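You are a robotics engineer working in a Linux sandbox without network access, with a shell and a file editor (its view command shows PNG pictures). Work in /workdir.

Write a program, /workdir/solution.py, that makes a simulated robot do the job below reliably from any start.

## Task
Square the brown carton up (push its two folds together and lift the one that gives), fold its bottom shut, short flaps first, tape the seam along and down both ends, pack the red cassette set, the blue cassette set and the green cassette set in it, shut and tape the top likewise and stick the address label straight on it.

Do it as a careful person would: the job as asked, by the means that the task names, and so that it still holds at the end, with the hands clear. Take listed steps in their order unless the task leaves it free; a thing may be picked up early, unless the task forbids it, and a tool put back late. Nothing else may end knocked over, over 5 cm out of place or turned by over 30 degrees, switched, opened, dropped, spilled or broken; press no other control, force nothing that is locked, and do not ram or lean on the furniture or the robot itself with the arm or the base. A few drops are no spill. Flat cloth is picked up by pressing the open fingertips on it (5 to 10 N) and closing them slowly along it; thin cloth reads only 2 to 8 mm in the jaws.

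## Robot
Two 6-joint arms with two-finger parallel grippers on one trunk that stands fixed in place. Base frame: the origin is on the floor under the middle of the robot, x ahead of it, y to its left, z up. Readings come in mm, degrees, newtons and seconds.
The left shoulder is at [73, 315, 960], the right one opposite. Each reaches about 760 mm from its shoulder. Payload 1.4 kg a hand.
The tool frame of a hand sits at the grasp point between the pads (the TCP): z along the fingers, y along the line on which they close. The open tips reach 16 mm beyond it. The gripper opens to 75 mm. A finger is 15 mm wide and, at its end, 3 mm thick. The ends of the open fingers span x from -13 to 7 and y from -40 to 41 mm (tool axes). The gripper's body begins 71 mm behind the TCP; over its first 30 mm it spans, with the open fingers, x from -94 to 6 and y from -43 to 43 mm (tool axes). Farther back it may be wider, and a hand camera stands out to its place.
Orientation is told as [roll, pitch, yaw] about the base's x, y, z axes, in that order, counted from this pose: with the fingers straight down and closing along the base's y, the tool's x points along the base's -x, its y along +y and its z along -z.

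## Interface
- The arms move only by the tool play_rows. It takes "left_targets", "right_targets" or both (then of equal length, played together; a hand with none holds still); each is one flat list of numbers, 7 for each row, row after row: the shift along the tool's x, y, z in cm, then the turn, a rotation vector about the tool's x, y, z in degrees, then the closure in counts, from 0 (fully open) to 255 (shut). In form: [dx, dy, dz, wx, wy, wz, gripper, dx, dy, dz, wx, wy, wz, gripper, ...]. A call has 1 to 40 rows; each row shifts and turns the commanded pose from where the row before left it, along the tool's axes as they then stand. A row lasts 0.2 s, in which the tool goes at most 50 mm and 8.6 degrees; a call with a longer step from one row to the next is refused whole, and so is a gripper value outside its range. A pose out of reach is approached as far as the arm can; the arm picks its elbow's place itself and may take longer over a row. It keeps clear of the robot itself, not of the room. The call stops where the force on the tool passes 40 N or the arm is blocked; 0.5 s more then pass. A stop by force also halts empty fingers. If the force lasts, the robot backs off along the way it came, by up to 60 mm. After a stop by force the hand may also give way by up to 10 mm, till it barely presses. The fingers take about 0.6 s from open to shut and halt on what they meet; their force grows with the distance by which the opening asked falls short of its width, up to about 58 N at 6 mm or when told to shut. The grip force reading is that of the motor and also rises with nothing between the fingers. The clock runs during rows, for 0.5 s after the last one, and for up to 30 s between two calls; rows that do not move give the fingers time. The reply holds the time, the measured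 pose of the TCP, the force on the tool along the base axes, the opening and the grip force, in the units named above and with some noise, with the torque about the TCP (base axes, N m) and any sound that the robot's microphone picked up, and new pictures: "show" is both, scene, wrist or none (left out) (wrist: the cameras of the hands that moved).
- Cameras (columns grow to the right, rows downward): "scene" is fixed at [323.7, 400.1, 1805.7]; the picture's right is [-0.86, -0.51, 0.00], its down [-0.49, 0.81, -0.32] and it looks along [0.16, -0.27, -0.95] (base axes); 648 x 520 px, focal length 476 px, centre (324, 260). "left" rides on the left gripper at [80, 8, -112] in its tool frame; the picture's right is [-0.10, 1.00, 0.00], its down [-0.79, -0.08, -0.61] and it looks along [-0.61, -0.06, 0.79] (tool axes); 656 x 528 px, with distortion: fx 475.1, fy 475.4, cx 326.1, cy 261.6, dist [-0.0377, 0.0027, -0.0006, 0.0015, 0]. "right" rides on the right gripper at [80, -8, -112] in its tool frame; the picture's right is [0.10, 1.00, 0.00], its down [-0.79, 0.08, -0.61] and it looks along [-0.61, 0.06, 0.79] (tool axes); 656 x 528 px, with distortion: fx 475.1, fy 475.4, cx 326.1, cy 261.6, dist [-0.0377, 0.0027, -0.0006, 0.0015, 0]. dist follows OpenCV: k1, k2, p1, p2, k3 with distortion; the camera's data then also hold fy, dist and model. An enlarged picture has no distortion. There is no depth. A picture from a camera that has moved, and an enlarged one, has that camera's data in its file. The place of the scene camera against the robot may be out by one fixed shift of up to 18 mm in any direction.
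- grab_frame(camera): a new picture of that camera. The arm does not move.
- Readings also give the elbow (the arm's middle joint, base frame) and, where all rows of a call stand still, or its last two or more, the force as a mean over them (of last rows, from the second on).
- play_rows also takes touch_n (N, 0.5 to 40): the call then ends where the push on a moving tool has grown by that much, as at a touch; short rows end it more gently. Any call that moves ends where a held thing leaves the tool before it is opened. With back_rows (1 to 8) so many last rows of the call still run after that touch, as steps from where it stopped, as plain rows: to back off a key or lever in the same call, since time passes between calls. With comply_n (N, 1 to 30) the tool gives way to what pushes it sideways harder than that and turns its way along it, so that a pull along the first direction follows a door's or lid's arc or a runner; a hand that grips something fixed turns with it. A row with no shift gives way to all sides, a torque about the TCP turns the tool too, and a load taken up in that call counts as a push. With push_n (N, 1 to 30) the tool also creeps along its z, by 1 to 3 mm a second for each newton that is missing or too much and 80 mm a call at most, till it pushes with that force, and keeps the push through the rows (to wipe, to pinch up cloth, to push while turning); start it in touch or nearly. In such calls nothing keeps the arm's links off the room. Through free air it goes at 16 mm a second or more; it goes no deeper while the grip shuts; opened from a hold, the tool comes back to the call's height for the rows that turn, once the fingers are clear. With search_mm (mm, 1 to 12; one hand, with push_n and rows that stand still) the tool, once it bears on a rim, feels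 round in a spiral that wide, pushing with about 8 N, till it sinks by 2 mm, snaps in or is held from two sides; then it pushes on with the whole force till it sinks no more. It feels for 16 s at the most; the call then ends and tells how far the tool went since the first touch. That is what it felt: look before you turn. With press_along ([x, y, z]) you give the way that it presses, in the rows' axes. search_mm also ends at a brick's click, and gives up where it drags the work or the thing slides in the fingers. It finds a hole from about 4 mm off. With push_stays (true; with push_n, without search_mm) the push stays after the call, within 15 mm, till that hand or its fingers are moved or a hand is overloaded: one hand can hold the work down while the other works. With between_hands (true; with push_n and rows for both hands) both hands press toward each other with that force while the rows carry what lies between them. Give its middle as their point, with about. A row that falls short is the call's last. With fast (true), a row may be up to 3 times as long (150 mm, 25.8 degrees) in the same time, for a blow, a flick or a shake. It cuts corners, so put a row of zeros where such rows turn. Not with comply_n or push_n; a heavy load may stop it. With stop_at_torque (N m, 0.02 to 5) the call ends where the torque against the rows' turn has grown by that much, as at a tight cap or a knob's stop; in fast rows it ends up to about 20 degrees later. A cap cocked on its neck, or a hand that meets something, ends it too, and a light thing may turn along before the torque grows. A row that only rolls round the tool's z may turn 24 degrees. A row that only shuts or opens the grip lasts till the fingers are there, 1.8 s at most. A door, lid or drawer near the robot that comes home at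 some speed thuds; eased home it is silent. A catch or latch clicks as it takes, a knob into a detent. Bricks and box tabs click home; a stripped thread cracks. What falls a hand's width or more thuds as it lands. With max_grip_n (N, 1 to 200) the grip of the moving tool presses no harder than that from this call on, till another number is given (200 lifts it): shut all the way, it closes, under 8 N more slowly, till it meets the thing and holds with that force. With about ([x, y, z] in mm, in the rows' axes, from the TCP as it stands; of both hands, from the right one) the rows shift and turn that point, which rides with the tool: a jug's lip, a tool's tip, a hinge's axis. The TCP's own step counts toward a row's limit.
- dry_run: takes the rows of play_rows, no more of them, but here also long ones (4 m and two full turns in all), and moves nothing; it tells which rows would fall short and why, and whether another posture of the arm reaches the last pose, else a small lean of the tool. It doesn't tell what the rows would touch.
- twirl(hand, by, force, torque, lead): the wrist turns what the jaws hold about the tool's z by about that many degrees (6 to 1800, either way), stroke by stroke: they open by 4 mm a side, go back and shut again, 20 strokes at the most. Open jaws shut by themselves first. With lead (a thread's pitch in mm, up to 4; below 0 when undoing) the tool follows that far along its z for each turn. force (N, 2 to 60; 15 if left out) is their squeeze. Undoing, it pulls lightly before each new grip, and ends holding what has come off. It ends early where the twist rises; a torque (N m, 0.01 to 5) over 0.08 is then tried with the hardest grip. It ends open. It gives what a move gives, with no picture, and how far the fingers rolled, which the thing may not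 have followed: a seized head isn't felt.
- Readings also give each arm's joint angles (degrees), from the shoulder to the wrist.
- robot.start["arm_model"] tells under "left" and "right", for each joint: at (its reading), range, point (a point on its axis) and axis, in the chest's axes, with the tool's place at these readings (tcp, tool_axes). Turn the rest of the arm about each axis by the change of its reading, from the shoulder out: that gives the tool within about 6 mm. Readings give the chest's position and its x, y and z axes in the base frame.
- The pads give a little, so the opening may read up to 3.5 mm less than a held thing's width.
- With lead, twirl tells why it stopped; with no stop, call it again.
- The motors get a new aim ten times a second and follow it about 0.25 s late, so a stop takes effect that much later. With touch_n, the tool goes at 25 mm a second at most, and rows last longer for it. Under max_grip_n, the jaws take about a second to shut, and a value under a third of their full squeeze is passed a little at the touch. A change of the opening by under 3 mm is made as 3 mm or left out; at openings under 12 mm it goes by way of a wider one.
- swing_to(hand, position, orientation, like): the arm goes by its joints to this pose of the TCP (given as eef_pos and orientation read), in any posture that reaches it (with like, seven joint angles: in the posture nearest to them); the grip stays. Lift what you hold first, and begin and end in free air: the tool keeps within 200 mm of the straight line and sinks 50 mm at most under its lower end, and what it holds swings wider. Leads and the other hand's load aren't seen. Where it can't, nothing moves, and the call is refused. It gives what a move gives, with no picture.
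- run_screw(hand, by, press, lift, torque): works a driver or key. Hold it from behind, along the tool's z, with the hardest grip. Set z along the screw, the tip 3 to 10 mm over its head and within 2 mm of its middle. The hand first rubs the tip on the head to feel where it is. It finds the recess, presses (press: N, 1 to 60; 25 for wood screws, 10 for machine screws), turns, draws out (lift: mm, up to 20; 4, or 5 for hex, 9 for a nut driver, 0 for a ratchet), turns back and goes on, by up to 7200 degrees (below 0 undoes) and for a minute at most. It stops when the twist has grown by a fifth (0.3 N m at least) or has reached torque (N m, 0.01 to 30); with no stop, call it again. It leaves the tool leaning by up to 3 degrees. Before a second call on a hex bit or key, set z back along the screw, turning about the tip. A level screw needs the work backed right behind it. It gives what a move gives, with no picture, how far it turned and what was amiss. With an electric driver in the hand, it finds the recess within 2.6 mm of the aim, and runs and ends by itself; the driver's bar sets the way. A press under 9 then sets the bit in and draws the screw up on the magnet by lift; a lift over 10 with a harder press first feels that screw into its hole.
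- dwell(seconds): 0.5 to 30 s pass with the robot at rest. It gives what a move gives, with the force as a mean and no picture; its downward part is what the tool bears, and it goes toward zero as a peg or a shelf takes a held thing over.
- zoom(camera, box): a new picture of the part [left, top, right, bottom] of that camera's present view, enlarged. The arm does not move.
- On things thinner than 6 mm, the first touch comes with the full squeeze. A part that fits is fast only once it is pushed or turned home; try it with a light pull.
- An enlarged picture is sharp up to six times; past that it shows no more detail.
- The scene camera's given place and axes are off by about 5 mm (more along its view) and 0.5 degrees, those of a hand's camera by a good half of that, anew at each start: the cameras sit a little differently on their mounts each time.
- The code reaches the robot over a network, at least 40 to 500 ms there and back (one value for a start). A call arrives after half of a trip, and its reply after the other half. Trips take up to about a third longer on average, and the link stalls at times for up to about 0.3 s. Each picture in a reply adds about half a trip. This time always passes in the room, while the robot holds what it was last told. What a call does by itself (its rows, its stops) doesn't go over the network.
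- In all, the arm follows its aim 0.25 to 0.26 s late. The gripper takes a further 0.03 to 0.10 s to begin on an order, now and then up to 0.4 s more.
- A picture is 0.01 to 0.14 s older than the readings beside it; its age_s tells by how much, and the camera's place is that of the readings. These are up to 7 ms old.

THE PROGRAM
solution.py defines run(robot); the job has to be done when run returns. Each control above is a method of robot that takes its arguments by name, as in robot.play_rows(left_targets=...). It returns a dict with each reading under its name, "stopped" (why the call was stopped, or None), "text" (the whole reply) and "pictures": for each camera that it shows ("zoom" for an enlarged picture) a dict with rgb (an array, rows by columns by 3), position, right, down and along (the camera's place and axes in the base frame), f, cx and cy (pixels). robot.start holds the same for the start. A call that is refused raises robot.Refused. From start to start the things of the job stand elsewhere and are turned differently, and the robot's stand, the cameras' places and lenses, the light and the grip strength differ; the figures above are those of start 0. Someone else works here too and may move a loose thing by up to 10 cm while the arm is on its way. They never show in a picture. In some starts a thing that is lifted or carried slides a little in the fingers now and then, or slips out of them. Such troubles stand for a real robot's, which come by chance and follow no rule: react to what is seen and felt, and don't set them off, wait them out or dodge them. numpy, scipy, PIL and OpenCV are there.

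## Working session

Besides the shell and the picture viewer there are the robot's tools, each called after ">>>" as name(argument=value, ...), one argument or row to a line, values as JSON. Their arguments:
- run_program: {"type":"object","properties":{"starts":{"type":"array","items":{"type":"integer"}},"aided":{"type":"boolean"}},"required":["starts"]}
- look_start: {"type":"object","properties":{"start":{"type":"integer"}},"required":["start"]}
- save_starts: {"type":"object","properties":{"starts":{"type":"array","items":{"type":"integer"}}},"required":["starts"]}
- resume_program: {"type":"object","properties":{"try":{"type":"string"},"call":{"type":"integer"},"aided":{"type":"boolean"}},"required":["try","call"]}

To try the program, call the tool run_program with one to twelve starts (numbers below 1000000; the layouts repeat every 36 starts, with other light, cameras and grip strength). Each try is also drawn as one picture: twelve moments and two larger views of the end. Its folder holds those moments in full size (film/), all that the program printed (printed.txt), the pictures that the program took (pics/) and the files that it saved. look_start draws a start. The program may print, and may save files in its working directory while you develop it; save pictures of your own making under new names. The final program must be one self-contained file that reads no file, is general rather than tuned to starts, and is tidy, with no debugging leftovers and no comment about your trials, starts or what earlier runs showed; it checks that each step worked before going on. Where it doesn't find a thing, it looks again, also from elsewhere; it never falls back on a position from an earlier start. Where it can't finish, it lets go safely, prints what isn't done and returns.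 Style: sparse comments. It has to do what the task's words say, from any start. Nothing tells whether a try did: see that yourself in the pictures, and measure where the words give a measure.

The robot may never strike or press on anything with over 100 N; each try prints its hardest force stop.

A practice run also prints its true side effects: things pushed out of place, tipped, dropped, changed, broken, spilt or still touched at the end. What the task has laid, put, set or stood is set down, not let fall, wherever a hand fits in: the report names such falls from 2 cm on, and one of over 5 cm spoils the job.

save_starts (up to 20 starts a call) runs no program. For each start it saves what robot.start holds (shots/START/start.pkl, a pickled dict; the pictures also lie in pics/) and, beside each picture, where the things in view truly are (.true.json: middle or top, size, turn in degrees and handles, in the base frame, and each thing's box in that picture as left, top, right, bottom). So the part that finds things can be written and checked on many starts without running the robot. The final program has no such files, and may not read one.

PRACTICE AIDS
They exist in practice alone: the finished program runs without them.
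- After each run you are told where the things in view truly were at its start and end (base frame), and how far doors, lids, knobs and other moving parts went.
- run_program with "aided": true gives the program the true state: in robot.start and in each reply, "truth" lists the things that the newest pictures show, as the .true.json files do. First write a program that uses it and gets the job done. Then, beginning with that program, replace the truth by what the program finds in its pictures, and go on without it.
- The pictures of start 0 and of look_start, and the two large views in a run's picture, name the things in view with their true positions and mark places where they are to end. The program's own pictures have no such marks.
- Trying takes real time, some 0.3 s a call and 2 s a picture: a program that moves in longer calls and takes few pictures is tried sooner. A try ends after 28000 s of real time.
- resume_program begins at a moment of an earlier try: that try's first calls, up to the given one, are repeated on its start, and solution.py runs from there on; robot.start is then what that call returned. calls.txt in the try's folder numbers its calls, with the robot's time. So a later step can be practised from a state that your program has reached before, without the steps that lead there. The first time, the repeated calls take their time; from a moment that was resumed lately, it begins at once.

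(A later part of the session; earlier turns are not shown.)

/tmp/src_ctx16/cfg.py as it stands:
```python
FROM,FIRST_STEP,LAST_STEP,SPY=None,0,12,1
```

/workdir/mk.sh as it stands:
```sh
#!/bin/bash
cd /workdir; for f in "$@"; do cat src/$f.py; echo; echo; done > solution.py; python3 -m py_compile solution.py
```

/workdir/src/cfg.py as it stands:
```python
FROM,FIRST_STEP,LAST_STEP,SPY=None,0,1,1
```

```bash
cd /workdir && ls && wc -l src/*.py && cat fake.py && cat mk3.sh
```

```text
__pycache__
a1.py
an.py
c0.py
c1.py
c10.py
c11.py
c2.py
c3.py
c4.py
c5.py
c6.py
c7.py
c8.py
c9.py
cal1.py
cal13.pkl
cal2.pkl
cal24.pkl
cal7.pkl
cas.py
crop.py
d1.py
d2.py
d3.py
d4.py
dry.pkl
ed.py
ends.sh
ex.py
fake.py
fk.sh
flex.pkl
g1.py
g2.py
g3.py
jumps.py
k1.py
l1.py
last.sh
lay.py
layouts.pkl
lays.py
log.sh
log.txt
mk.sh
mk2.sh
mk3.sh
mklay.py
mont.py
pc.py
pics
pv.py
res.py
runs
shots
show.py
solution.py
src
src_ctx13
src_ctx14
src_ctx5
src_ctx7
start0
t1.py
t10.py
t11.py
t12.py
t2.py
t3.py
t4.py
t5.py
t6.py
t7.py
t8.py
t9.py
tab.py
tables.pkl
tools.py
top.py
vw.py
   106 src/bench.py
    69 src/box.py
   102 src/calib.py
    57 src/cam.py
   340 src/carry.py
     1 src/cfg.py
   101 src/dbg.py
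   164 src/erect.py
   123 src/eyes.py
    95 src/find.py
   270 src/flat.py
   158 src/kin.py
   185 src/label.py
    89 src/main.py
   357 src/motion.py
    46 src/pack.py
     1 src/res.py
   134 src/see.py
   146 src/shut.py
   140 src/shut_ctx10.py
    94 src/shut_old.py
    89 src/space.py
   228 src/steps.py
   299 src/tape.py
    24 src/tape_old.py
   149 src/turn.py
    11 src/x0.py
    30 src/x1.py
     5 src/x10.py
    46 src/x11.py
    11 src/x12.py
    22 src/x13.py
    16 src/x2.py
    23 src/x3.py
    16 src/x4.py
    37 src/x5.py
    50 src/x6.py
    30 src/x7.py
    20 src/x8.py
    22 src/x9.py
    31 src/x_basic.py
  3937 total
# kinematic dry run of solution.py: fake.py START... (perception = truth)
import os,sys,pickle,copy,inspect,time
import numpy as np
SOL=os.environ.get('SOL','/workdir/solution.py'); L=pickle.load(open('/workdir/layouts.pkl','rb')); os.makedirs('/tmp/fk',exist_ok=True); os.chdir('/tmp/fk')
def one(st):
    g={}; exec(compile(open(SOL).read(),SOL,'exec'),g); g['FAKE']=True; g['_log']=open(f'/tmp/fk/{st}.txt','w')
    to_rpy=lambda R: g['Rot'].from_matrix(R@g['DOWN']).as_euler('xyz',degrees=True); vec=g['vec']; note=g['note']
    class Fake:
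        class Refused(Exception): pass
        def __init__(s):
            s.r=pickle.load(open(f'/workdir/shots/{st}/start.pkl','rb')); s.pics=s.r['pictures']; s.r['stopped']=None; s.P={}; s.rows=0
            for k in g['SIDES']: s.set(k,*g['read_pose'](k,np.array([-40,-5,88,75,90,0.])))
            s.start=s.r
        def put(s,r):
            s.r={**r,'pictures':s.pics}
            for k in g['SIDES']: s.set(k,np.array(r[k+'_eef_pos']),g['from_rpy'](r[k+'_orientation']))
        def set(s,k,p,R): s.P[k]=(p,R); s.r={**s.r,k+'_eef_pos':list(p),k+'_orientation':list(to_rpy(R))}
        def play_rows(s,**kw):
            names=' '.join(f.function for f in inspect.stack(0)[:9])
            for k in g['SIDES']:
                rows=kw.get(k+'_targets')
                if not rows: continue
                p,R=s.P[k]; worst=(99,)
                for i,r in enumerate(np.reshape(rows,(-1,7))):
                    if np.linalg.norm(r[:3])>5 or np.linalg.norm(r[3:6])>8.6: note('!!LONG',k,i,r)
                    p=p+R@r[:3]*10; R=R@g['from_rotvec'](r[3:6]); q=g['read_joints'](k,p,R); room=np.minimum(q-g['LIMITS'][:,0],g['LIMITS'][:,1]-q).min()
                    room=min(room,np.linalg.norm(g['read_pose'](k,q)[0]-p)*-1+50*(np.linalg.norm(g['read_pose'](k,q)[0]-p)<.5))
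                    if room<worst[0]: worst=(room,i,p.round(),q.round())
                if worst[0]<1.5: note('!!REACH',names[16:70],k,worst)
                s.set(k,p,R); w=75*(1-r[6]/255)
                if abs(w-s.r.get('w'+k,-9))>1: s.r[k+'_opening']=max(w,36 if 'cassette' in names else 22 if 'gun' in names else 1.5)
                s.r['w'+k]=w
            s.r={**s.r,'time':s.r['time']+.5+.2*len(rows or kw['left_targets'])/7}
            return s.r
        def zoom(s,**k): return {**s.r,'pictures':{'zoom':s.pics['scene']}}
        def __getattr__(s,n): return lambda **k: s.r
    def feel(s,side,way,far,step=5,at=g['TIP']):
        s.shift(side,way*far*.5); return s.point(side,at)
    g['Arms'].feel=feel
    g['fit']=lambda shape,guess,*a,**k:(np.array(guess,float),1.,500.)
    def view(s,src,pic):
        v=g['View'](s.a.robot.start['pictures']['scene'],src); v.reset(vec(150,145,130)); return v
    g['Eyes'].view=view
    if 'Roller' in g:
        g['Roller'].line_up=lambda *a:0; g['Roller'].miss=lambda *a:np.zeros(3); f0=g['Roller'].follow; g['Roller'].follow=lambda s,w:f0(s,w)+9
    g['Eyes'].place=lambda s,v:v
    def stock(b):
        l=L[st%36]; b.table=l['table']; b.things['leaflet']=g['easel'](l['leaf'][:2],l['leaf'][2],470)
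        b.set_gun(vec(*l['gun'])); b.set_box(g['lying'](*l['flat'])); b.set_label(vec(*l['label']))
        b.things.update({c:g['cassette'](*p) for c,p in zip(g['ORDER'],l['cas'])})
    g['STEPS']=(('stock',stock),*g['STEPS'][1:]); g['glance']=lambda b:None
    g['find_gun']=lambda *a:g['_B'][0].gun; g['find_label']=lambda *a:g['_B'][0].label
    rnd=np.random.default_rng(st); sb=g['Bench'].see_box; sl=g['see_lying']
    def see_box(b,*a,**k):
        who=inspect.stack(0)[1].function; box=b.box
        s={'stand_up':(9,4),'square':(5,2),'carry_box':(6,3),'shut':(5,2),'tape':(7,3)}.get(who)
        if s:
            shear=rnd.uniform(49,66) if who=='stand_up' else box.shear+rnd.normal(0,2.5) if who=='square' and abs(box.shear-90)<.01 else box.shear
            b.set_box(box.but(middle=box.middle+vec(*rnd.normal(0,s[0],2),0),axes=g['rot'](g['Z'],rnd.normal(0,s[1]))@box.axes,shear=shear))
        return sb(b,*a,**k)
    def see_lying(b,*sh):
        who=inspect.stack(0)[1].function; p=g['flat_pose'](b.box)
        if who in('bring_carton','open_carton'): b.set_box(g['lying'](*(p+rnd.normal(0,(6,6,2))),b.box.shear))
        return sl(b,*sh)
    g['Bench'].see_box=see_box; g['see_lying']=see_lying
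    t=time.time(); r=Fake()
    try: g['run'](r); end='ok'
    except Exception as e: end=repr(e)
    txt=open(f'/tmp/fk/{st}.txt').read()
    if len(sys.argv)==2: print(txt[-5000:])
    print(st,end,'%.0fs cpu %.0fs sim'%(time.time()-t,r.r['time']),txt.count('!!'),'!!',flush=True)
if __name__=='__main__':
    S=[int(x) for x in sys.argv[1:]] or range(36)
    if len(S)>1:
        import multiprocessing as mp
        with mp.Pool(2) as p: p.map(one,S,1)
    else: one(S[0])
#!/bin/bash
# mk3.sh LAST_STEP [RUN CKPT [extra part]] : dev build; prints the call to resume from
cd /workdir; P="kin space cam calib box see find motion eyes bench carry flat erect shut tape turn pack label main dbg"
for p in $P; do touch src/$p.py; done
if [ -n "$2" ] && [ "$2" != - ]; then f=$(ls -d /workdir/runs/$2*| head -1)/ck_$3.pkl; n=${FIRST:-$(( ${3//[!0-9]/} + 1 ))}; python3 -c "import pickle;print('resume','$f',pickle.load(open('$f','rb'))['call'])"; echo "FROM,FIRST_STEP,LAST_STEP,SPY='$f',$n,$1,${SPY:-1}" > src/cfg.py
else echo "FROM,FIRST_STEP,LAST_STEP,SPY=None,0,$1,${SPY:-1}" > src/cfg.py; fi
./mk.sh $P cfg $4
```

```bash
cd /workdir && cat src/main.py src/dbg.py src/cfg.py src/x13.py; cat ed.py
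```

```text
def work_spot(b, height, under):
    """Where the standing carton is best folded and taped."""
    a, blocks = b.a, b.blocks('carton', *ORDER)
    places = sorted(itertools.product(range(410, 561, 15), range(-150, 101, 20), range(-55, -14, 5)),
                    key=lambda p: norm(vec(p[0] - 485, p[1] + 50, (p[2] + 40) * 4)))

    def room(box):
        rim = outline(Block((*box.middle[:2], TABLE + 30), box.axes, box.body().size))
        return min(inside(b.table, rim).min() - 10, gap(rim, blocks[1:]) - 25)

    spot, score = first_good((Carton((x, y, TABLE + height), yaw, under=[under] * 4) for x, y, yaw in places),
                             (room, lambda box: 9 - gun_hindrance(b, box), lambda box: taping_plan(a, box, b.blocks('carton', 'gun', *ORDER))[0],
                              lambda box: first_plan(a, box, blocks)[0] + 4,
                              lambda box: straddle_plan(a, box, blocks)[0] + 1, lambda box: pressing_plan(a, box, blocks)[0] + 1,
                              lambda box: squaring_plan(a, tube_track(box.but(shear=76), box, 140, box), blocks)[0] + 3 if under == 0 else 8), 8)
    note('spot', score, place_of(spot))
    return spot


def find_things(b):
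    b.take_stock()
    b.spot, b.turning = work_spot(b, 119, 0), turning_place(b)
    b.standing = standing_place(b)
    b.opening = opening_place(b)


def shut_top(b):
    b.spot = work_spot(b, 50, 90)
    shut(b)


STEPS = (('survey the table', Bench.get_bearings), ('find the things', find_things), ('make room', make_room),
         ('open the carton', open_carton), ('stand it up', stand_up), ('square it', square), ('fold the bottom shut', shut),
         ('tape the bottom', tape), ('turn it over', turn_over), ('pack it', pack), ('fold the top shut', shut_top),
         ('tape the top', tape), ('stick the label on', stick_label))


def let_go(b):
    """Sets down what the hands hold, takes them off the carton and parks them."""
    a = b.a
    for side in SIDES:
        if side == 'right' and a.weight[side] is not None:
            a.shift(side, Z * 60)
            put_gun_back(b)
        if a.load[side] is not None:
            a.feel(side, -Z, 220)
            a.hold(side, None)
        a.move(side, *a.pose(side))
        if a.point(side)[2] < TABLE + 250:
            a.grip(side, min(75, a.opening(side) + 12))
            a.shift(side, Z * 20 - a.aim[side][1][:, 2] * 60, speed=12)
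    for side in SIDES:
        a.park(side, b.blocks())


def look_again(b):
    if b.opening is None:
        return
    if is_lying(b.box):
        see_lying(b, b.box.shear, 2, 30, 60)
    else:
        see_flaps(b)
    glance(b)


def attempt(b, *actions):
    """Does the actions in turn; returns what went wrong, or None."""
    try:
        for action in actions:
            action(b)
    except (Trouble, b.a.robot.Refused) as trouble:
        note('TROUBLE', repr(trouble), ' '.join(f.name for f in traceback.extract_tb(trouble.__traceback__)[1:]))
        return trouble
    return None


def run(robot):
    b = Bench(robot)
    for i, (_, step) in enumerate(STEPS):
        trouble = attempt(b, step)
        for last in (False, False, True):
            if trouble is None:
                break
            attempt(b, let_go)
            if last:
                print(f'Stopped because {trouble}. Not done: ' + '; '.join(name for name, _ in STEPS[i:]))
                return
            trouble = attempt(b, look_again, step)
    print('The carton is packed, taped and labelled.')
np.set_printoptions(precision=1,suppress=True,linewidth=200)
import pickle,copy,time,traceback
_log=open('log.txt','w')
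def fmt(x):
    if isinstance(x,(float,np.floating)): return '%.1f'%x
    if isinstance(x,np.ndarray): return np.array2string(x,precision=2 if np.abs(x).max(initial=0)<1.01 else 1,suppress_small=True).replace('\n','')
    if isinstance(x,(list,tuple)): return '('+' '.join(map(fmt,x))+')'
    if isinstance(x,dict): return ' '.join(f'{k}={fmt(v)}' for k,v in x.items())
    return str(x)
def note(*a): print(*map(fmt,a),file=_log,flush=True)
FAKE=False; SUPPORT=[0]; _B=[None]; _T=[None]
class Tap:
    def __init__(s,r,n=0): s.r,s.n,s.truth,s.last=r,n,[],None; _T[0]=s
    def __getattr__(s,n):
        f=getattr(s.r,n)
        if n in('start','Refused'): return f
        def g(**k):
            s.n+=1; r=f(**k)
            if r.get('pictures'): s.truth=r.get('truth',[])
            h=[l for l in r.get('text','').split('\n') if l.startswith('heard')]
            if h: note('   call',s.n,*h)
            return r
        return g
def ang(T):
    d={t['name'].replace('brown carton ',''):t['now'] for t in T if 'now' in t}
    w=[v if k[0] in 'lr' else 180-v for k,v in d.items() if 'wall' in k]
    f=' '.join(k[0].upper()+k.split()[1][0]+':%d'%round(v) for k,v in sorted(d.items(),key=lambda kv:kv[0].split()[1]+kv[0]) if 'flap' in k and abs(v)>=1)
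    c={t['name'][13:]:t for t in T if t['name'].startswith('brown carton')}
    mid=[np.add(c[p]['centre'],c[q]['centre'])/2 for p,q in(('','back wall'),('left wall','right wall')) if p in c and q in c]
    return 'W',w[0] if w else None,f,mid[:1] or [t['centre'] for k,t in c.items() if k==''],[(t['yaw'],t['tilt']) for k,t in c.items() if k=='']
def spy(b,tag=''):
    a=b.a
    if FAKE: return
    if tag=='seen': note('  seen',b.box.middle,bearing(b.box.axes[:,0]),b.box.shear,b.box.folds,'|',*ang(_T[0].truth)); return
    if SPY: a.robot.zoom(camera='scene',box=_box(b,b.box.middle,520))
    note('  #%d'%_T[0].n,tag,*(ang(_T[0].truth) if SPY else ()),*[(s[0],a.lag(s).round().astype(int).tolist(),a.force(s).round().astype(int).tolist(),a.opening(s)) for s in SIDES])
def gspy(b,grip,tag=''):
    if FAKE: return
    a=b.a; p,R=a.pose('right'); G=R@grip[1].T; p=p-G@grip[0]; box=b.box; loc=lambda p,m,A:((p-m)@A-vec(0,0,49.5)).round().astype(int).tolist(); out=[]
    if SPY:
        a.robot.zoom(camera='scene',box=_box(b,(box.middle+p)/2,600)); t=thing('red tape gun'); W=ang(_T[0].truth)
        if t and W[3] and W[4]:
            d=t[0]['tilt']-np.degrees(np.arccos(G[2,2])); GT=rot(np.cross(Z,G[:,2]),d)@G; yaw=bearing(box.axes[:,0]); yaw+=wrap(W[4][0][0]-yaw,180)
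            out=['true',loc(np.array(t[0]['centre'])+GT@ROLLER,W[3][0],rot(Z,yaw)),'dtilt',d,W[2],W[3][0],W[4][0][0]]
    note('  #%d'%_T[0].n,tag,'roller',loc(p,box.middle,box.axes),*out,'F',(a.force('right')@box.axes).round(),(a.force('left')@box.axes).round(),a.opening('right'))
def _box(b,middle,size):
    w=b.e.whole; full=vec(*w.rgb.shape[1::-1]); half=full/2*np.clip(size*w.K[0,0]/norm(middle-w.p)/full[1],1/6,.99); c=np.clip(w.project(middle),half,full-half)
    return [int(v) for v in(*(c-half),*(c+half))]
def thing(name): return [t for t in _T[0].truth if t['name']==name]
_view0=Eyes.view
def _view(self,source,picture):
    v=_view0(self,source,picture); v.truth=_T[0].truth; v.t=self.a.reply['time']; v.n=_T[0].n; v.cal=dict(FOOT),dict(ZERO),copy.deepcopy(self.error),dict(self.white)
    if not FAKE:
        with open('views.pkl','ab') as f: pickle.dump({k:(cv2.imencode('.jpg',x,[1,97])[1] if k=='rgb' else x) for k,x in vars(v).items() if k not in('masks','free')},f)
    return v
Eyes.view=_view
def enc(x):
    if isinstance(x,(Block,Carton,View)): return ('@',type(x).__name__,{k:v for k,v in vars(x).items() if k not in('masks','free','truth','cal')})
    if isinstance(x,dict): return {k:enc(v) for k,v in x.items()}
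    return x
def dec(x):
    if isinstance(x,tuple) and len(x)==3 and isinstance(x[0],str) and x[0]=='@':
        o=object.__new__(globals()[x[1]]); vars(o).update(x[2]); return o
    if isinstance(x,dict): return {k:dec(v) for k,v in x.items()}
    return x
def save(b,name):
    if FAKE: return
    st=dict(b={k:v for k,v in vars(b).items() if k not in('a','e','surveyed')},a={k:v for k,v in vars(b.a).items() if k not in('robot','reply')},
            e={k:v for k,v in vars(b.e).items() if k not in('a','robot')},FOOT=dict(FOOT),ZERO=dict(ZERO),reply={k:v for k,v in b.a.reply.items() if k!='pictures'},call=_T[0].n)
    pickle.dump(enc(st),open(f'ck_{name}.pkl','wb')); note('== checkpoint',name,'call',_T[0].n,'t',b.a.reply['time'],'cpu',time.process_time())
def resumed(robot,path):
    st=dec(pickle.load(open(path,'rb'))); FOOT.update(st['FOOT']); ZERO.update(st['ZERO'])
    if FAKE: robot.put(st['reply'])
    b=object.__new__(Bench); b.a=object.__new__(Arms); b.e=object.__new__(Eyes)
    b.packed=[]; b.gun_home=None; b.top_spot=st['b'].get('packing_spot'); vars(b).update(st['b']); vars(b.a).update(st['a']); vars(b.e).update(st['e'])
    b.a.robot=b.e.robot=Tap(robot,st['call']); b.a.reply=st['reply']; b.e.a=b.a; b.e.place(b.e.whole)
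    return b
def run(robot):
    b=_B[0]=resumed(robot,FROM) if FROM else Bench(Tap(robot))
    try:
        for i,(name,step) in enumerate(STEPS):
            if FIRST_STEP<=i<=LAST_STEP:
                note('>>',i,name)
                if FAKE: step(b); continue
                trouble=attempt(b,step)
                for last in (False,False,True):
                    if trouble is None: break
                    attempt(b,let_go)
                    if last: note('GAVE UP',trouble); return
                    trouble=attempt(b,look_again,step)
                save(b,i)
        if 'extra' in globals(): extra(b); save(b,'x')
        note('DONE')
    except Exception:
        note(traceback.format_exc()[-900:])
        if FAKE: raise
def lspy(b,tag=''):
    if FAKE: return
    a=b.a
    if SPY: a.robot.zoom(camera='scene',box=_box(b,a.point('right'),330))
    note('  #%d'%_T[0].n,tag,'tip',a.point('right'),[(t['centre'],t['yaw'],t['tilt']) for t in thing('address label')] if SPY else '',a.lag('right'),a.opening('right'))
FROM,FIRST_STEP,LAST_STEP,SPY=None,0,1,1
def topple(b):
    a=b.a; a.park('right',b.blocks()); opts=[]
    for c in ORDER:
        t=b.things[c]
        for s in (1,-1):
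            d=t.axes[:,1]*s; end=toppled(*(t.middle+d*60)[:2],bearing(t.axes[:,0]))
            tips=np.array([t.middle+Z*80-d*35,t.middle+Z*29-d*35,t.middle+Z*37+d*22])
            sc,ps,Rs=best_path(tip_plan(a,'left',tips,hands(range(-60,61,30),(10,25),(0,60,-60)),b.blocks(c),[]))
            opts.append((min(sc*4,gap(outline(end),b.blocks(c,'carton')[1:]),inside(b.table,outline(end)).min(),2*gap(outline(end),[Block(b.box.middle,b.box.body().axes,b.box.body().size+(0,80,0))])),c,ps,Rs))
    sc,c,ps,Rs=max(opts,key=lambda o:o[0]); note('topple',c,sc)
    a.closure['left']=255; a.reach('left',ps[0],Rs[0],b.blocks()); a.move('left',ps[1],speed=15); a.move('left',ps[2],speed=25); a.shift('left',Z*70)
    seek_cassette(b,c); return c
def extra(b):
  for rnd in range(3):
    for _ in range(3):
        c=topple(b)
        if b.things[c].axes[2,2]<.5: break
    if rnd==1 and b.things[c].axes[2,2]<.5: drag_cassette(b,c)
    for _ in range(4):
        t=b.things[c]; note('now',t.middle,t.axes[2,2],bearing(t.axes[:,0]),[(k['centre'],k['yaw'],k['tilt']) for k in thing('cassette set') if norm(k['centre']-t.middle)<60])
        if t.axes[2,2]>.5: break
        right_cassette(b,c)
def sub(path,old,new,cnt=1):
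    path='/workdir/src/'+path; s=open(path).read(); assert old in s,(path,old); open(path,'w').write(s.replace(old,new,cnt))
def between(path,a,b,new):
    path='/workdir/src/'+path; s=open(path).read(); i=s.index(a); j=s.index(b,i) if b else len(s); open(path,'w').write(s[:i]+new+s[j:])
```

```bash
cd /workdir && cat src/bench.py src/eyes.py src/carry.py
```

```text
ORDER = ('red', 'blue', 'green')
SIGHTS = ((0, 50, 430), (25, 68, 520), (-25, 38, 480), (0, 78, 600))


class Bench:
    """The robot and what it knows of the things on the table."""

    def __init__(self, robot):
        self.a = Arms(robot)
        self.e = Eyes(self.a)
        self.things, self.packed = {}, []
        self.surveyed = self.table = self.box = self.gun = self.gun_home = self.label = self.opening = self.standing = self.spot = self.turning = None

    def blocks(self, *without):
        return [TABLE_TOP] + [block for name, block in self.things.items() if not name.startswith(without)]

    def solids(self, *without):
        """What may stand between a camera and a thing."""
        return [Block(b.middle, b.axes, b.size * 0.85) for b in self.blocks(*without)[1:]]

    def set_box(self, box):
        self.box, self.things['carton'] = box, box.body()

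    def set_gun(self, pose):
        self.gun = pose
        for name, middle, size in (('gun', (66, 0, 29), (178, 128, 58)), ('gun handle', (-88, -20, 25), (136, 34, 50))):
            self.things[name] = Block(vec(*pose[:2], TABLE) + rot(Z, pose[2]) @ middle, pose[2], size)

    def set_label(self, pose):
        middle = vec(*pose[:2], TABLE + 38) + 14 * heading(pose[2] + 90)
        self.label, self.things['feeder'] = pose, Block(middle, pose[2], (122, 144, 76))

    def views(self, target, sides=SIDES, sight=SIGHTS[0], size=420.0):
        turn, dip, distance = sight
        for side in sides:
            self.e.aim(side, target, self.blocks(), bearing(target - FOOT[side]) + (10 + turn) * SIGN[side], dip, distance)
        return [self.e.hand(side) for side in sides] + [self.e.scene(target, size)]

    def search(self, name, find, target, sides=SIDES):
        """Looks toward the target from one place after another until find makes the thing out."""
        for turn, sight in enumerate(SIGHTS):
            found = find(self.views(target, sides, sight, 420 + 150 * turn))
            if found is not None:
                return found
        raise Trouble(f'the {name} is not to be seen')

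    def find_box(self, views, guesses, loose):
        """The opened carton, in the likeliest of the guessed states, and how far it seems to stand over the table.

        loose tells how far its place, its turn, its shear and its flaps may be out."""
        others, found = self.solids('carton'), []
        for anywhere, guess in itertools.product((False, True), guesses):
            if found and (found[-1][0] > 0.9 or anywhere and guess is guesses[0] and max(f[0] for f in found) > 0.72):
                break
            for box in elsewhere(views, guess, others) if anywhere else [guess]:
                model = lambda k: box.but(middle=box.middle + k[:3], axes=rot(Z, k[3]) @ box.axes, shear=box.shear + k[4], folds=box.folds + k[5:])
                sigma = np.r_[loose[0], loose[0], 3, loose[1:3], np.where(box.folds == 90, 0.1, loose[3])]
                k, support, _ = fit(lambda k: model(k).plates(), np.zeros(9), sigma, views, 'card', others, 10)
                found.append((support, model(k * (np.arange(9) != 2)), k[2]))
        support, box, lift = max(found, key=lambda f: f[0])
        note('  lift', lift, [f[0] * 100 for f in found])
        return (box, lift) if support > 0.66 else None

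    def see_box(self, loose=(6, 3, 0.5, 3), guesses=()):
        """Finds the carton again, as it was last or as in one of the guesses."""
        box, lift = self.search('carton', lambda views: self.find_box(views, [self.box, *guesses], loose), self.box.middle)
        self.e.shift(-0.6 * lift * Z, [self.e.whole])
        self.set_box(box)
        spy(self, 'seen')
        return box

    def box_moved(self, sides=SIDES):
        """With hands about to touch the carton: whether it is no longer where it was seen. If so, they back off."""
        a, box = self.a, self.box
        views = [self.e.hand(s) for s in sides] + [self.e.scene(box.middle, 520)]
        model = lambda k: box.but(middle=box.middle + k[:3], axes=rot(Z, k[3]) @ box.axes).plates()
        off, support, length = fit(model, (0, 0, 0, 0), (4, 4, 2, 1.5), views, 'card', self.solids('carton'), 10)
        note('moved?', off, support * 100, length)
        moved = length > 100 and (support < 0.5 or norm(off * (1, 1, 0, 1)) > 8)
        if moved:
            a.play({s: glide(a.aim[s], (a.aim[s][0] + Z * 40, a.aim[s][1])) for s in sides})
        return moved

    def get_bearings(self):
        self.surveyed, marks = self.e.survey()
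        self.table, self.things['leaflet'] = find_table(self.surveyed), find_leaflet(marks)

    def take_stock(self):
        views, behind = self.surveyed, self.solids('carton', 'gun', 'feeder', *ORDER)

        def found(name, find):
            for x, y in ((350, 300), (350, -300), (550, 450), (550, -450), (450, 0), (450, 0)):
                pose = find()
                if pose is not None:
                    return pose
                side = 'left' if y >= 0 else 'right'
                views.append(self.e.look(side, vec(x, y, TABLE), self.blocks() + [UNKNOWN], 0, 66, 480))
            raise Trouble(f'the {name} is not to be seen')

        flat = found('carton', lambda: find_flat(views, behind))
        self.set_gun(found('tape gun', lambda: find_gun(views, behind)))
        sets = [found(f'{c} cassette set', lambda: find_cassette(views, c, behind, self.blocks())) for c in ORDER]
        self.e.shift(-Z * np.mean([flat[3], np.median(sets, 0)[3] - 1]), views)
        self.set_box(lying(*flat[:3]))
        self.set_label(found('label', lambda: find_label(views, self.table, behind)))
        self.things.update({c: cassette(*pose[:3]) for c, pose in zip(ORDER, sets)})
UNKNOWN = Block((600, 0, TABLE), 0, (1200, 2400, 190))
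TABLE_SIGHTS = (340, 40, 45, 510), (520, 130, 20, 550), (520, 480, -15, 550), (330, 380, -10, 450)


def looking(side, target, azimuth, dip, distance, roll):
    """The hand's poses for which its camera, sighting that way, has the target in the free part of its picture."""
    s = -SIGN[side]
    mount = Rot.from_matrix(np.column_stack([vec(-0.1 * s, 1, 0), vec(-0.79, -0.08 * s, -0.61), vec(-0.61, -0.06 * s, 0.79)]))
    sight = rot(Z, azimuth) @ rot(Y, dip) @ np.column_stack([Y, Z, X])
    R = sight @ rot(Z, roll) @ rot(X, -12) @ mount.as_matrix().T
    return target - sight[..., 2] * distance[..., None] - R @ vec(80, 8 * s, -112), R


class Eyes:
    """Takes pictures and puts their cameras where they truly are."""

    def __init__(self, arms):
        self.a, self.robot = arms, arms.robot
        self.error = {source: np.zeros(6) for source in ('scene', *SIDES)}
        self.white = dict.fromkeys(self.error, vec(150, 145, 130))
        self.whole = self.scene()

    def view(self, source, picture):
        view, a = View(picture, source), self.a
        p, R = (np.zeros(3), np.eye(3)) if source == 'scene' else a.told(source)
        view.mount = (view.p - p) @ R, R.T @ view.R
        view.arms = {s: (a.joints(s) - ZERO[s], a.opening(s), a.load[s]) for s in SIDES}
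        return self.place(view)

    def place(self, view):
        error, source = self.error[view.source], view.source
        p, R = (np.zeros(3), np.eye(3)) if source == 'scene' else forward(source, view.arms[source][0] + ZERO[source])[:2]
        view.p, view.R = p + R @ (view.mount[0] + error[:3]), R @ view.mount[1] @ from_rotvec(error[3:])
        view.reset(self.white[source])
        for side, (q, width, load) in view.arms.items():
            for i, balls in enumerate(arm_solids(side, q + ZERO[side], width, load)):
                if side != source or i not in (1, 2, 4, 5):
                    view.hide(balls)
        return view

    def hand(self, side):
        self.a.reply = self.robot.dwell(seconds=0.5)
        return self.view(side, self.robot.grab_frame(camera=side)['pictures'][side])

    def scene(self, middle=None, size=420.0):
        """The fixed camera's picture, enlarged round middle."""
        if middle is None:
            return self.view('scene', self.robot.grab_frame(camera='scene')['pictures']['scene'])
        whole = self.whole
        full = vec(*whole.rgb.shape[1::-1])
        half = full / 2 * np.clip(size * whole.K[0, 0] / norm(middle - whole.p) / full[1], 1 / 6, 0.99)
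        centre = np.clip(whole.project(middle), half, full - half)
        box = [int(v) for v in (*(centre - half), *(centre + half))]
        return self.view('scene', self.robot.zoom(camera='scene', box=box)['pictures']['zoom'])

    def aim(self, side, target, blocks, azimuth, dip, distance, roll=0.0):
        """Brings a hand's camera to bear on the target, as nearly that way as the arm can."""
        a, sight = self.a, Block((self.whole.p + target) / 2, frame(target - self.whole.p, X), (150, 150, norm(target - self.whole.p)))
        for far in distance * vec(1, 0.85, 0.7):
            noise = a.random.normal(size=(500, 4)) * np.linspace(0, 1.6, 500)[:, None]
            p, R = looking(side, target, *(vec(azimuth, dip, far, roll) + noise * (25, 12, 0.08 * far, 60)).T)
            good = np.flatnonzero(a.score(side, p[:, None], R[:, None], a.width(side), blocks, load=a.load[side]) > 11)
            hides = gap(arm_balls(side, inverse(side, p[good], R[good])[0], 0), [sight]) < 0
            for i in good[np.argsort(norm(noise[good]) + 0.8 * hides)][:4]:
                try:
                    return a.travel(side, p[i], R[i], blocks)
                except Trouble:
                    continue
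        return None

    def look(self, side, *sight, **options):
        self.aim(side, *sight, **options)
        return self.hand(side)

    def survey(self):
        """Looks at the leaflet and the table from many postures and corrects the models of arms and cameras.

        Returns the views of the table and the marks that were seen."""
        a, views, tables, middle = self.a, [], [], vec(780, -50, 890)
        room = [UNKNOWN, easel((570, 0), 90, 1200)]
        for side in SIDES:
            a.park(side, room)
        self.whole = self.scene()
        scenes = [self.whole] + [self.scene(vec(450, y, TABLE), 480) for y in (-380, 0, 380)]
        for rolls in ((-25, 25), (-130, -95, -60, -20, 20, 60, 95, 130), (-110, -40, 40, 110), (-80, 0, 80)):
            for side in SIDES:
                s = SIGN[side]
                for roll in rolls:
                    azimuth, dip, distance = a.random.uniform((-5, 8, 330), (50, 50, 560))
                    views.append(self.look(side, middle, room, azimuth * s, dip, distance, roll))
                for x, y, azimuth, distance in TABLE_SIGHTS if len(rolls) == 8 else ():
                    tables.append(self.look(side, vec(x, -y * s, TABLE), room, azimuth * s, 66, distance))
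                a.park(side, room)
            if len(rolls) == 2:
                middle = rough_middle(views, middle)
                scenes.append(self.scene(middle, 520))
                continue
            errors, marks, shares = calibrate(scenes, views + tables)
            if all(sum(n >= 15 for v, n in zip(views + tables, shares[1:]) if v.source == s) >= 8 for s in SIDES):
                break
        for source, error in errors.items():
            self.error[source] = error[:6]
        for side in SIDES:
            ZERO[side], FOOT[side] = errors[side][6:12], FOOT[side] + errors[side][12:]
        self.balance([self.place(v) for v in scenes + tables])
        a.resume()
        return [self.place(v) for v in scenes + tables], marks

    def balance(self, views):
        """Takes each camera's white from the grey table."""
        points = GROUND[40:86:3, 80:250:3]
        for source in self.white:
            seen = np.concatenate([v.sample(v.rgb, points)[v.sample(v.free, points) > 0.9] for v in views if v.source == source])
            self.white[source] = np.median(seen[seen.min(1) > 0.75 * np.percentile(seen.min(1), 85)], 0)

    def shift(self, d, views):
        """Moves the origin of the whole model."""
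        for side in SIDES:
            FOOT[side] = FOOT[side] + d
        self.error['scene'][:3] += d
        self.a.resume()
        for view in views:
            self.place(view)
LEANS = 0, 11, -11, 22, -22
STRAIGHT_DOWN = np.outer((85, 12, 0), Z)


def cassette_grips(shifts, tilts=(0, 7, 14, 25)):
    """The tool's poses in a cassette set's frame."""
    grips = list(itertools.product(shifts, sorted({*tilts, *(-t for t in tilts)}), (1, -1)))
    return (np.array([vec(shift, 0, 26) for shift, _, _ in grips]),
            np.array([frame(vec(sin(tilt), 0, -cos(tilt)), Y * flip) for _, tilt, flip in grips]))


def leaning(grips, lean):
    """The grips with the fingers leaning across the set, which tilts into line with them as they close."""
    return grips[0] - vec(0, 14 * sin(lean), 17 * abs(sin(lean))), rot(X, lean) @ grips[1]


def from_above(thing, grips, way):
    ps = thing.middle + grips[0] @ thing.axes.T
    return ps[:, None] + way, repeated(thing.axes @ grips[1], len(way))


def putting_scores(a, goal, grips, way, obstacles):
    return a.score('left', *from_above(goal, grips, way), 46, obstacles, other=False)


def taking_scores(b, colour, grips, leans=LEANS):
    way, around = np.outer((0, 30, 70), Z), b.blocks(colour)
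    return np.array([b.a.score('left', *from_above(b.things[colour], leaning(grips, lean), way), 56 + abs(lean) / 2, around, other=False)
                     for lean in leans])


def cassette_again(b, colour, views, least=0.58):
    """A cassette set as it stands or lies now, first sought where it was; or None."""
    old, others, masked = b.things[colour], b.solids(colour), b.blocks('carton', 'feeder', *ORDER)
    yaw, found, best = bearing(old.axes[:, 0]), None, least
    for form, anywhere in itertools.product((cassette, toppled), (False, True)):
        for guess in cassette_guesses(views, colour, form, others, masked) if anywhere else [(*old.middle[:2], yaw)]:
            k, support, _ = fit(lambda k: [form(*k)], (*guess, 0), (6, 6, 4, 1.5), views, colour, others, 6)
            if support > best:
                found, best = form(*k[:2], yaw + wrap(k[2] - yaw, 180)), support + 0.05
            if best > 0.88:
                return found
    return found


def seek_cassette(b, colour):
    b.things[colour] = b.search(f'{colour} cassette set', lambda views: cassette_again(b, colour, views), b.things[colour].middle, ['left'])


def stays_put(b, colour):
    """With the left hand over a cassette set: finds it again and returns whether it is about as it was."""
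    old = b.things[colour]
    now = cassette_again(b, colour, [b.e.hand('left'), b.e.scene(old.middle, 380)])
    if now is None:
        seek_cassette(b, colour)
        return False
    b.things[colour] = now
    return norm(now.middle - old.middle) < 12 and norm(rotvec(old.axes.T @ now.axes)) < 10


def glance(b):
    """Notes where the cassette sets, the gun and the feeder are if the fixed camera shows them elsewhere."""
    views = [b.e.scene(vec(470, y, TABLE), 600) for y in (300, -300)]
    for colour in (c for c in ORDER if c in b.things):
        now = cassette_again(b, colour, views, 0.68)
        if now is not None and norm(now.middle - b.things[colour].middle) > 15:
            note('glance', colour, b.things[colour].middle, now.middle)
            b.things[colour] = now
    for again, old, keep in ((gun_again, b.gun, b.set_gun), (label_again, b.label, b.set_label)):
        pose = again(b, views)
        if pose is not None and 15 < norm(pose[:2] - old[:2]) < 130:
            note('glance', old, pose)
            keep(pose)


def hold_cassette(a, grip):
    centres = (np.array(list(itertools.product((-42, 0, 42), (0,), (-20, 20)))) - grip[0]) @ grip[1]
    a.hold('left', np.column_stack([centres, np.full(6, 23)]), 1.7, -grip[0] @ grip[1])


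def lose_cassette(b, colour, grip):
    """Finds a set that has slipped out of the fingers, and whatever it may have struck."""
    a = b.a
    b.things[colour] = cassette(*a.point('left')[:2], bearing(a.pose('left')[1] @ grip[1][0]))
    a.hold('left', None)
    a.grip('left', 47)
    a.shift('left', Z * np.clip(TABLE + 160 - a.point('left')[2], 0, 100), speed=20)
    seek_cassette(b, colour)
    glance(b)


def scooping(thing, grip, side):
    """A toppled set all but fills the jaws: one finger goes down beside it and nudges it along while the other comes down."""
    finger, poses = vec(0, 37.5 * side * np.sign(grip[1][2, 1]), 16), []
    for beside, up, roll in ((12, 70, 22), (12, 6, 22), (-5, 6, 22), (-9, 6, 12), (-13, 6, 0), (-13, 0, 0)):
        R = rot(X, side * roll) @ grip[1]
        poses.append(holding((thing.middle, thing.axes), (grip[0] + grip[1] @ finger + vec(0, up, side * beside) - R @ finger, R)))
    return poses


def path_score(a, poses, around):
    return a.score('left', *(np.array([x]) for x in zip(*poses)), 75, around[1:], around[:1], False)[0]


def scooping_plan(b, thing, around):
    """The grip on a toppled set and the side it is scooped from; and their score."""
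    grips = [(vec(0, 3 + 16 * cos(tilt), 0), frame(vec(sin(tilt), -cos(tilt), 0), Z * flip)) for tilt in (0, 18, -18, 35, -35) for flip in (1, -1)]
    return first_good(itertools.product(grips, (1, -1)), [lambda option: path_score(b.a, scooping(thing, *option), around)], 5)


def righting_plan(b, colour, grip):
    """The poses by which the hand sets a scooped set down nearly upright and draws its finger out from under it."""
    thing, around = b.things[colour], b.blocks(colour)
    places, outlines = parking_places(b, floor_taken([b.things['carton']]))
    places = sorted(itertools.compress(places, gap(outlines, around[1:]) > 45), key=lambda p: norm(p.middle - thing.middle))

    def way(place, roll):
        p, R = holding((place.middle, place.axes @ rot(X, 17) @ rot(Y, roll)), grip)
        return [(p + Z * 60, R), (p + Z * 2, R), (p + Z * 2 - unit(R[:, 2] * (1, 1, 0)) * 55, R)]

    def room_beyond(poses):
        fallen = vec(*(poses[1][0] + 1.2 * (poses[1][0] - poses[2][0]))[:2], TABLE + 20, 0)
        return min(inside(b.table, fallen), gap(fallen[None], around[1:])) - 55

    ways = (way(turned, roll) for place in places[::3] for turned in either_way(place) for roll in (0, 180))
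    return first_good(ways, [room_beyond, lambda poses: path_score(b.a, poses, around)], 2.5)


def drag_cassette(b, colour):
    """Presses on a toppled set that cannot be scooped where it lies and slides it toward open table."""
    a, thing, around = b.a, b.things[colour], b.blocks(colour)
    rim, top, leans = outline(thing), thing.middle + Z * CASSETTE[1] / 2, hands(range(0, 360, 30), (10, 25, 40), range(-90, 91, 45))

    def merit(d):
        rims = rim + np.outer((0, 0.2, 0.4, 0.7, 1), (*d, 0))[:, None]
        room = np.minimum(gap(rims, around[1:]), inside(b.table, rims).min(-1) + 15)
        return min(room[-1], 90) - abs(norm((top + d - FOOT['left'])[:2]) - 390) / 2 - 20 * max(0, min(room[0], 12) - room.min())

    def plan(d, side):
        tips = top + np.outer((0, 0, 0.5, 1, 1), d) + np.outer((45, 0, 0, 0, 45), Z)
        scores, ps, Rs = tip_plan(a, side, tips, leans, around, [])
        return best_path((np.minimum(scores, 6) - 2 * Rs[:, 0, 2, 2], ps, Rs))

    shifts = sorted((far * heading(yaw) for far in (60, 120) for yaw in range(0, 360, 20)), key=merit, reverse=True)[:6]
    (d, side), score = first_good(itertools.product(shifts, SIDES), [lambda option: plan(*option)[0]], 4)
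    note('drag', colour, side, top, d, score)
    if score < 0:
        raise Trouble(f'the toppled {colour} cassette set is out of reach')
    _, ps, Rs = plan(d, side)
    a.closure[side] = 255
    a.reach(side, ps[0], Rs[0], b.blocks())
    a.move(side, ps[1] + Z * 15, speed=10)
    if a.feel(side, -Z, 28) is not None:
        start = a.pose(side)[0]
        a.play({side: [braced(side, start + d * t, Rs[0], -Z * 6) for t in np.linspace(0, 1, 22)]})
        b.things[colour] = Block(thing.middle + d, thing.axes, thing.size)
    a.move(side, a.pose(side)[0] + Z * 50, Rs[0], speed=10)
    a.park('right', b.blocks())
    seek_cassette(b, colour)


def right_cassette(b, colour):
    """Stands a toppled cassette set on its long edge again, or at least brings it nearer to that."""
    a, ((grip, side), taking) = b.a, scooping_plan(b, b.things[colour], b.blocks(colour))
    if taking < 0:
        return drag_cassette(b, colour)
    way, putting = righting_plan(b, colour, grip)
    note('right', colour, taking, putting, grip[1][:, 2], way and way[1][0])
    if putting < -2:
        raise Trouble(f'there is no room to stand the {colour} cassette set up')
    a.closure['left'] = 0
    a.reach('left', *scooping(b.things[colour], grip, side)[0], b.blocks())
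    a.level('left')
    if not stays_put(b, colour):
        return None
    poses = scooping(b.things[colour], grip, side)
    a.move('left', *poses[0])
    a.play({'left': through(poses[:2], 12) + through(poses[1:], 3, 2.5)})
    if not 66 < a.grip('left', 0, max_grip_n=14) < 74:
        a.grip('left', 75)
        a.move('left', *poses[0], speed=10)
        return seek_cassette(b, colour)
    hold_cassette(a, grip)
    try:
        a.shift('left', Z * 35, speed=10)
        a.travel('left', *way[0], b.blocks(colour))
        a.level('left')
        a.move('left', way[1][0] + Z * 14, speed=8)
        note('  touch', a.feel('left', -Z, 30, 3), way[1][0])
    except Slipped:
        return lose_cassette(b, colour, grip)
    a.hold('left', None)
    b.things[colour] = cassette(*a.point('left')[:2], bearing(way[1][1] @ grip[1][0]))
    a.grip('left', 75)
    a.shift('left', -Z * 3, speed=2)
    a.shift('left', way[2][0] - way[1][0], speed=4)
    a.shift('left', Z * 40)
    return seek_cassette(b, colour)


def pick_cassette(b, colour, goals, way, obstacles, grips):
    """Grips a cassette set so that it can be set down at one of the goals; returns that goal and the grip, or None."""
    a, putting = b.a, np.array([putting_scores(b.a, g, grips, way, obstacles) for g in goals])[:, None]
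    awkward = 6 * np.abs(grips[1][:, 0, 2]) + np.abs(grips[0][:, 0]) / 6 + np.abs(LEANS)[:, None] / 2.5
    for _ in range(10):
        thing = b.things[colour]
        if thing.axes[2, 2] < 0.5:
            right_cassette(b, colour)
            continue
        scores = np.minimum(taking_scores(b, colour, grips) - 2, putting)
        table = np.minimum(scores, 7) * 3 - awkward - 0.3 * np.arange(len(goals))[:, None, None]
        g, i, k = np.unravel_index(np.argmax(table), table.shape)
        note('pick', colour, g, LEANS[i], grips[0][k], grips[1][k][:, 2], scores[g, i, k], goals[g].middle[:2])
        if scores[g, i, k] < -1:
            return None
        grip, width = (grips[0][k], grips[1][k]), 56 + abs(LEANS[i]) / 2
        p, R = holding((thing.middle, thing.axes), leaning(grip, LEANS[i]))
        a.closure['left'] = counts(width)
        a.reach('left', p + Z * 70, R, b.blocks())
        if not stays_put(b, colour):
            continue
        p, R = holding((b.things[colour].middle, b.things[colour].axes), leaning(grip, LEANS[i]))
        a.move('left', p + Z * 45, R)
        if not a.move('left', p, speed=12) and 30 < a.grip('left', 0, max_grip_n=14) < 42 + abs(LEANS[i]) / 1.5:
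            hold_cassette(a, grip)
            return goals[g], grip
        a.grip('left', width)
        a.move('left', p + Z * 70, R)
        seek_cassette(b, colour)
    raise Trouble(f'the {colour} cassette set could not be gripped')


def lower_cassette(b, colour, stops, ready):
    """Takes the held set down by the stops; returns whether it got there, and else lifts it out again."""
    a = b.a
    a.travel('left', *stops[0], b.blocks(colour), margin=26)
    a.level('left')
    if not ready():
        return False
    stopped = a.play({'left': through(stops[:-1], 16) + glide(stops[-2], (stops[-1][0] - Z * 2, stops[-1][1]), 4)})
    note('put', a.lag('left'), a.opening('left'), a.reply['left_grasp_force'])
    left = stops[-1][0] - a.pose('left')[0]
    if norm(left) < 14 or not stopped and norm(left[:2]) < 8 and norm(left) < 19:
        return True
    a.play({'left': through([a.pose('left')] + [stop for stop in stops[::-1] if stop[0][2] > a.pose('left')[0][2]], 16)})
    return False


def move_cassette(b, colour, goals, way, obstacles, grips, ready=lambda: True):
    """Carries a cassette set to one of the goals, to which way leads down; returns False if no grip serves.

    If the goal is not ready or free, the set goes back to where it stood."""
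    a = b.a
    for _ in range(4):
        picked = pick_cassette(b, colour, goals, way, obstacles, grips)
        if picked is None:
            return False
        (goal, grip), home = picked, a.aim['left']
        p, R = holding((goal.middle, goal.axes), grip)
        stops = [(p + offset, R) for offset in way]
        try:
            a.shift('left', Z * 35, speed=10)
            if not lower_cassette(b, colour, stops, ready):
                goal, stops = None, [(home[0] + offset, home[1]) for offset in STRAIGHT_DOWN]
                lower_cassette(b, colour, stops, lambda: True)
        except Slipped:
            lose_cassette(b, colour, grip)
            continue
        a.hold('left', None)
        a.grip('left', 47)
        a.play({'left': through(stops[::-1], 22)})
        if goal is None:
            raise Trouble(f'the place for the {colour} cassette set is not free')
        b.things[colour] = goal
        return True
    raise Trouble(f'the {colour} cassette set keeps slipping')


def floor_taken(blocks, plans=()):
    """The cells of the table that the blocks take, and the hands where their plans bring them as low as a cassette set."""
    taken = np.any([block.distance(GROUND + Z * (block.middle[2] - TABLE)) < 0 for block in blocks], 0).astype(np.uint8)
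    for plan in plans:
        for side, path in plan.items():
            balls = arm_balls(side, inverse(side, *path)[0], 48).reshape(-1, 4)
            for *centre, radius in balls[balls[:, 2] - balls[:, 3] < TABLE + CASSETTE[2] + 12]:
                cv2.circle(taken, [int(i) for i in cells(vec(*centre))[::-1]], int(radius / CELL + 0.5), 1, -1)
    return taken > 0


def cells(points):
    index = np.clip(np.rint((points - GROUND[0, 0])[..., :2] / CELL).astype(int), 0, np.subtract(GROUND.shape[:2], 1))
    return index[..., 0], index[..., 1]


def room_from(taken, outlines):
    return ndimage.distance_transform_edt(~taken, CELL)[cells(outlines[..., :3])].min(-1)


def parking_places(b, taken):
    """Free places at which the left hand can set a cassette set down and pick it up again, and their outlines."""
    grid = itertools.product(np.arange(b.table[0] + 32, 660, 20), np.arange(-100, 780, 20), range(0, 180, 30))
    places = [cassette(*pose) for pose in grid]
    outlines, reach = np.array([outline(p) for p in places]), np.array([p.middle - FOOT['left'] for p in places]) * (1, 1, 0)
    radial = np.abs((unit(reach) * [p.axes[:, 0] for p in places]).sum(1))
    free = ((room_from(taken, outlines) > 22) & (gap(outlines, b.blocks(*ORDER)[1:]) > 36) & (inside(b.table, outlines, (12, 18)).min(-1) > 0)
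            & (norm(reach) > 235) & (norm(reach) < 475 + 55 * radial))
    return [p for p, ok in zip(places, free) if ok], outlines[free]


def clear_away(b, taken, wanted=None, also=()):
    """Sets the cassette sets that stand on taken cells down elsewhere, and off the wanted cells if it can be.

    Returns whether any was moved."""
    waiting = [c for c in ORDER if c in b.things]
    todo = sorted((c for c in waiting if c in also or room_from(taken, outline(b.things[c])) < 10), key=lambda c: -b.things[c].middle[1])
    if not todo:
        return False
    b.a.park('right', b.blocks())
    places, outlines = parking_places(b, taken)
    apart = lambda blocks: gap(outlines, blocks) > 30
    lasting = room_from(taken if wanted is None else wanted, outlines) > 22
    for _ in range(8):
        colour, old = todo[0], b.things[todo[0]]
        free = np.flatnonzero(apart([b.things[c] for c in waiting if c != colour]))
        left = apart([b.things[c] for c in waiting if c not in todo]) * (1 + 3 * lasting) * (len(todo) > 1)
        cost = [norm(places[i].middle - old.middle) / 400 - 2 * lasting[i] - 3 * left @ apart([places[i]]) / (left.sum() + 1) for i in free]
        best = free[np.argsort(cost)]
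        goals = [turned for i in (*best[:8], *best[8::9][:8]) for turned in either_way(places[i])]
        note('clear', colour, todo, len(places), len(free), lasting[free].sum())
        if goals and move_cassette(b, colour, goals, STRAIGHT_DOWN, b.blocks(colour), cassette_grips((0, -25, 25), (0, 12, 25, 38, 50))):
            todo.pop(0)
        else:
            todo = [c for c in waiting if c not in todo] + todo[1:] + todo[:1]
        if not todo:
            return True
    raise Trouble('there is no room for the cassette sets')


def either_way(block):
    return [Block(block.middle, rot(Z, turn) @ block.axes, block.size) for turn in (0, 180)]
```

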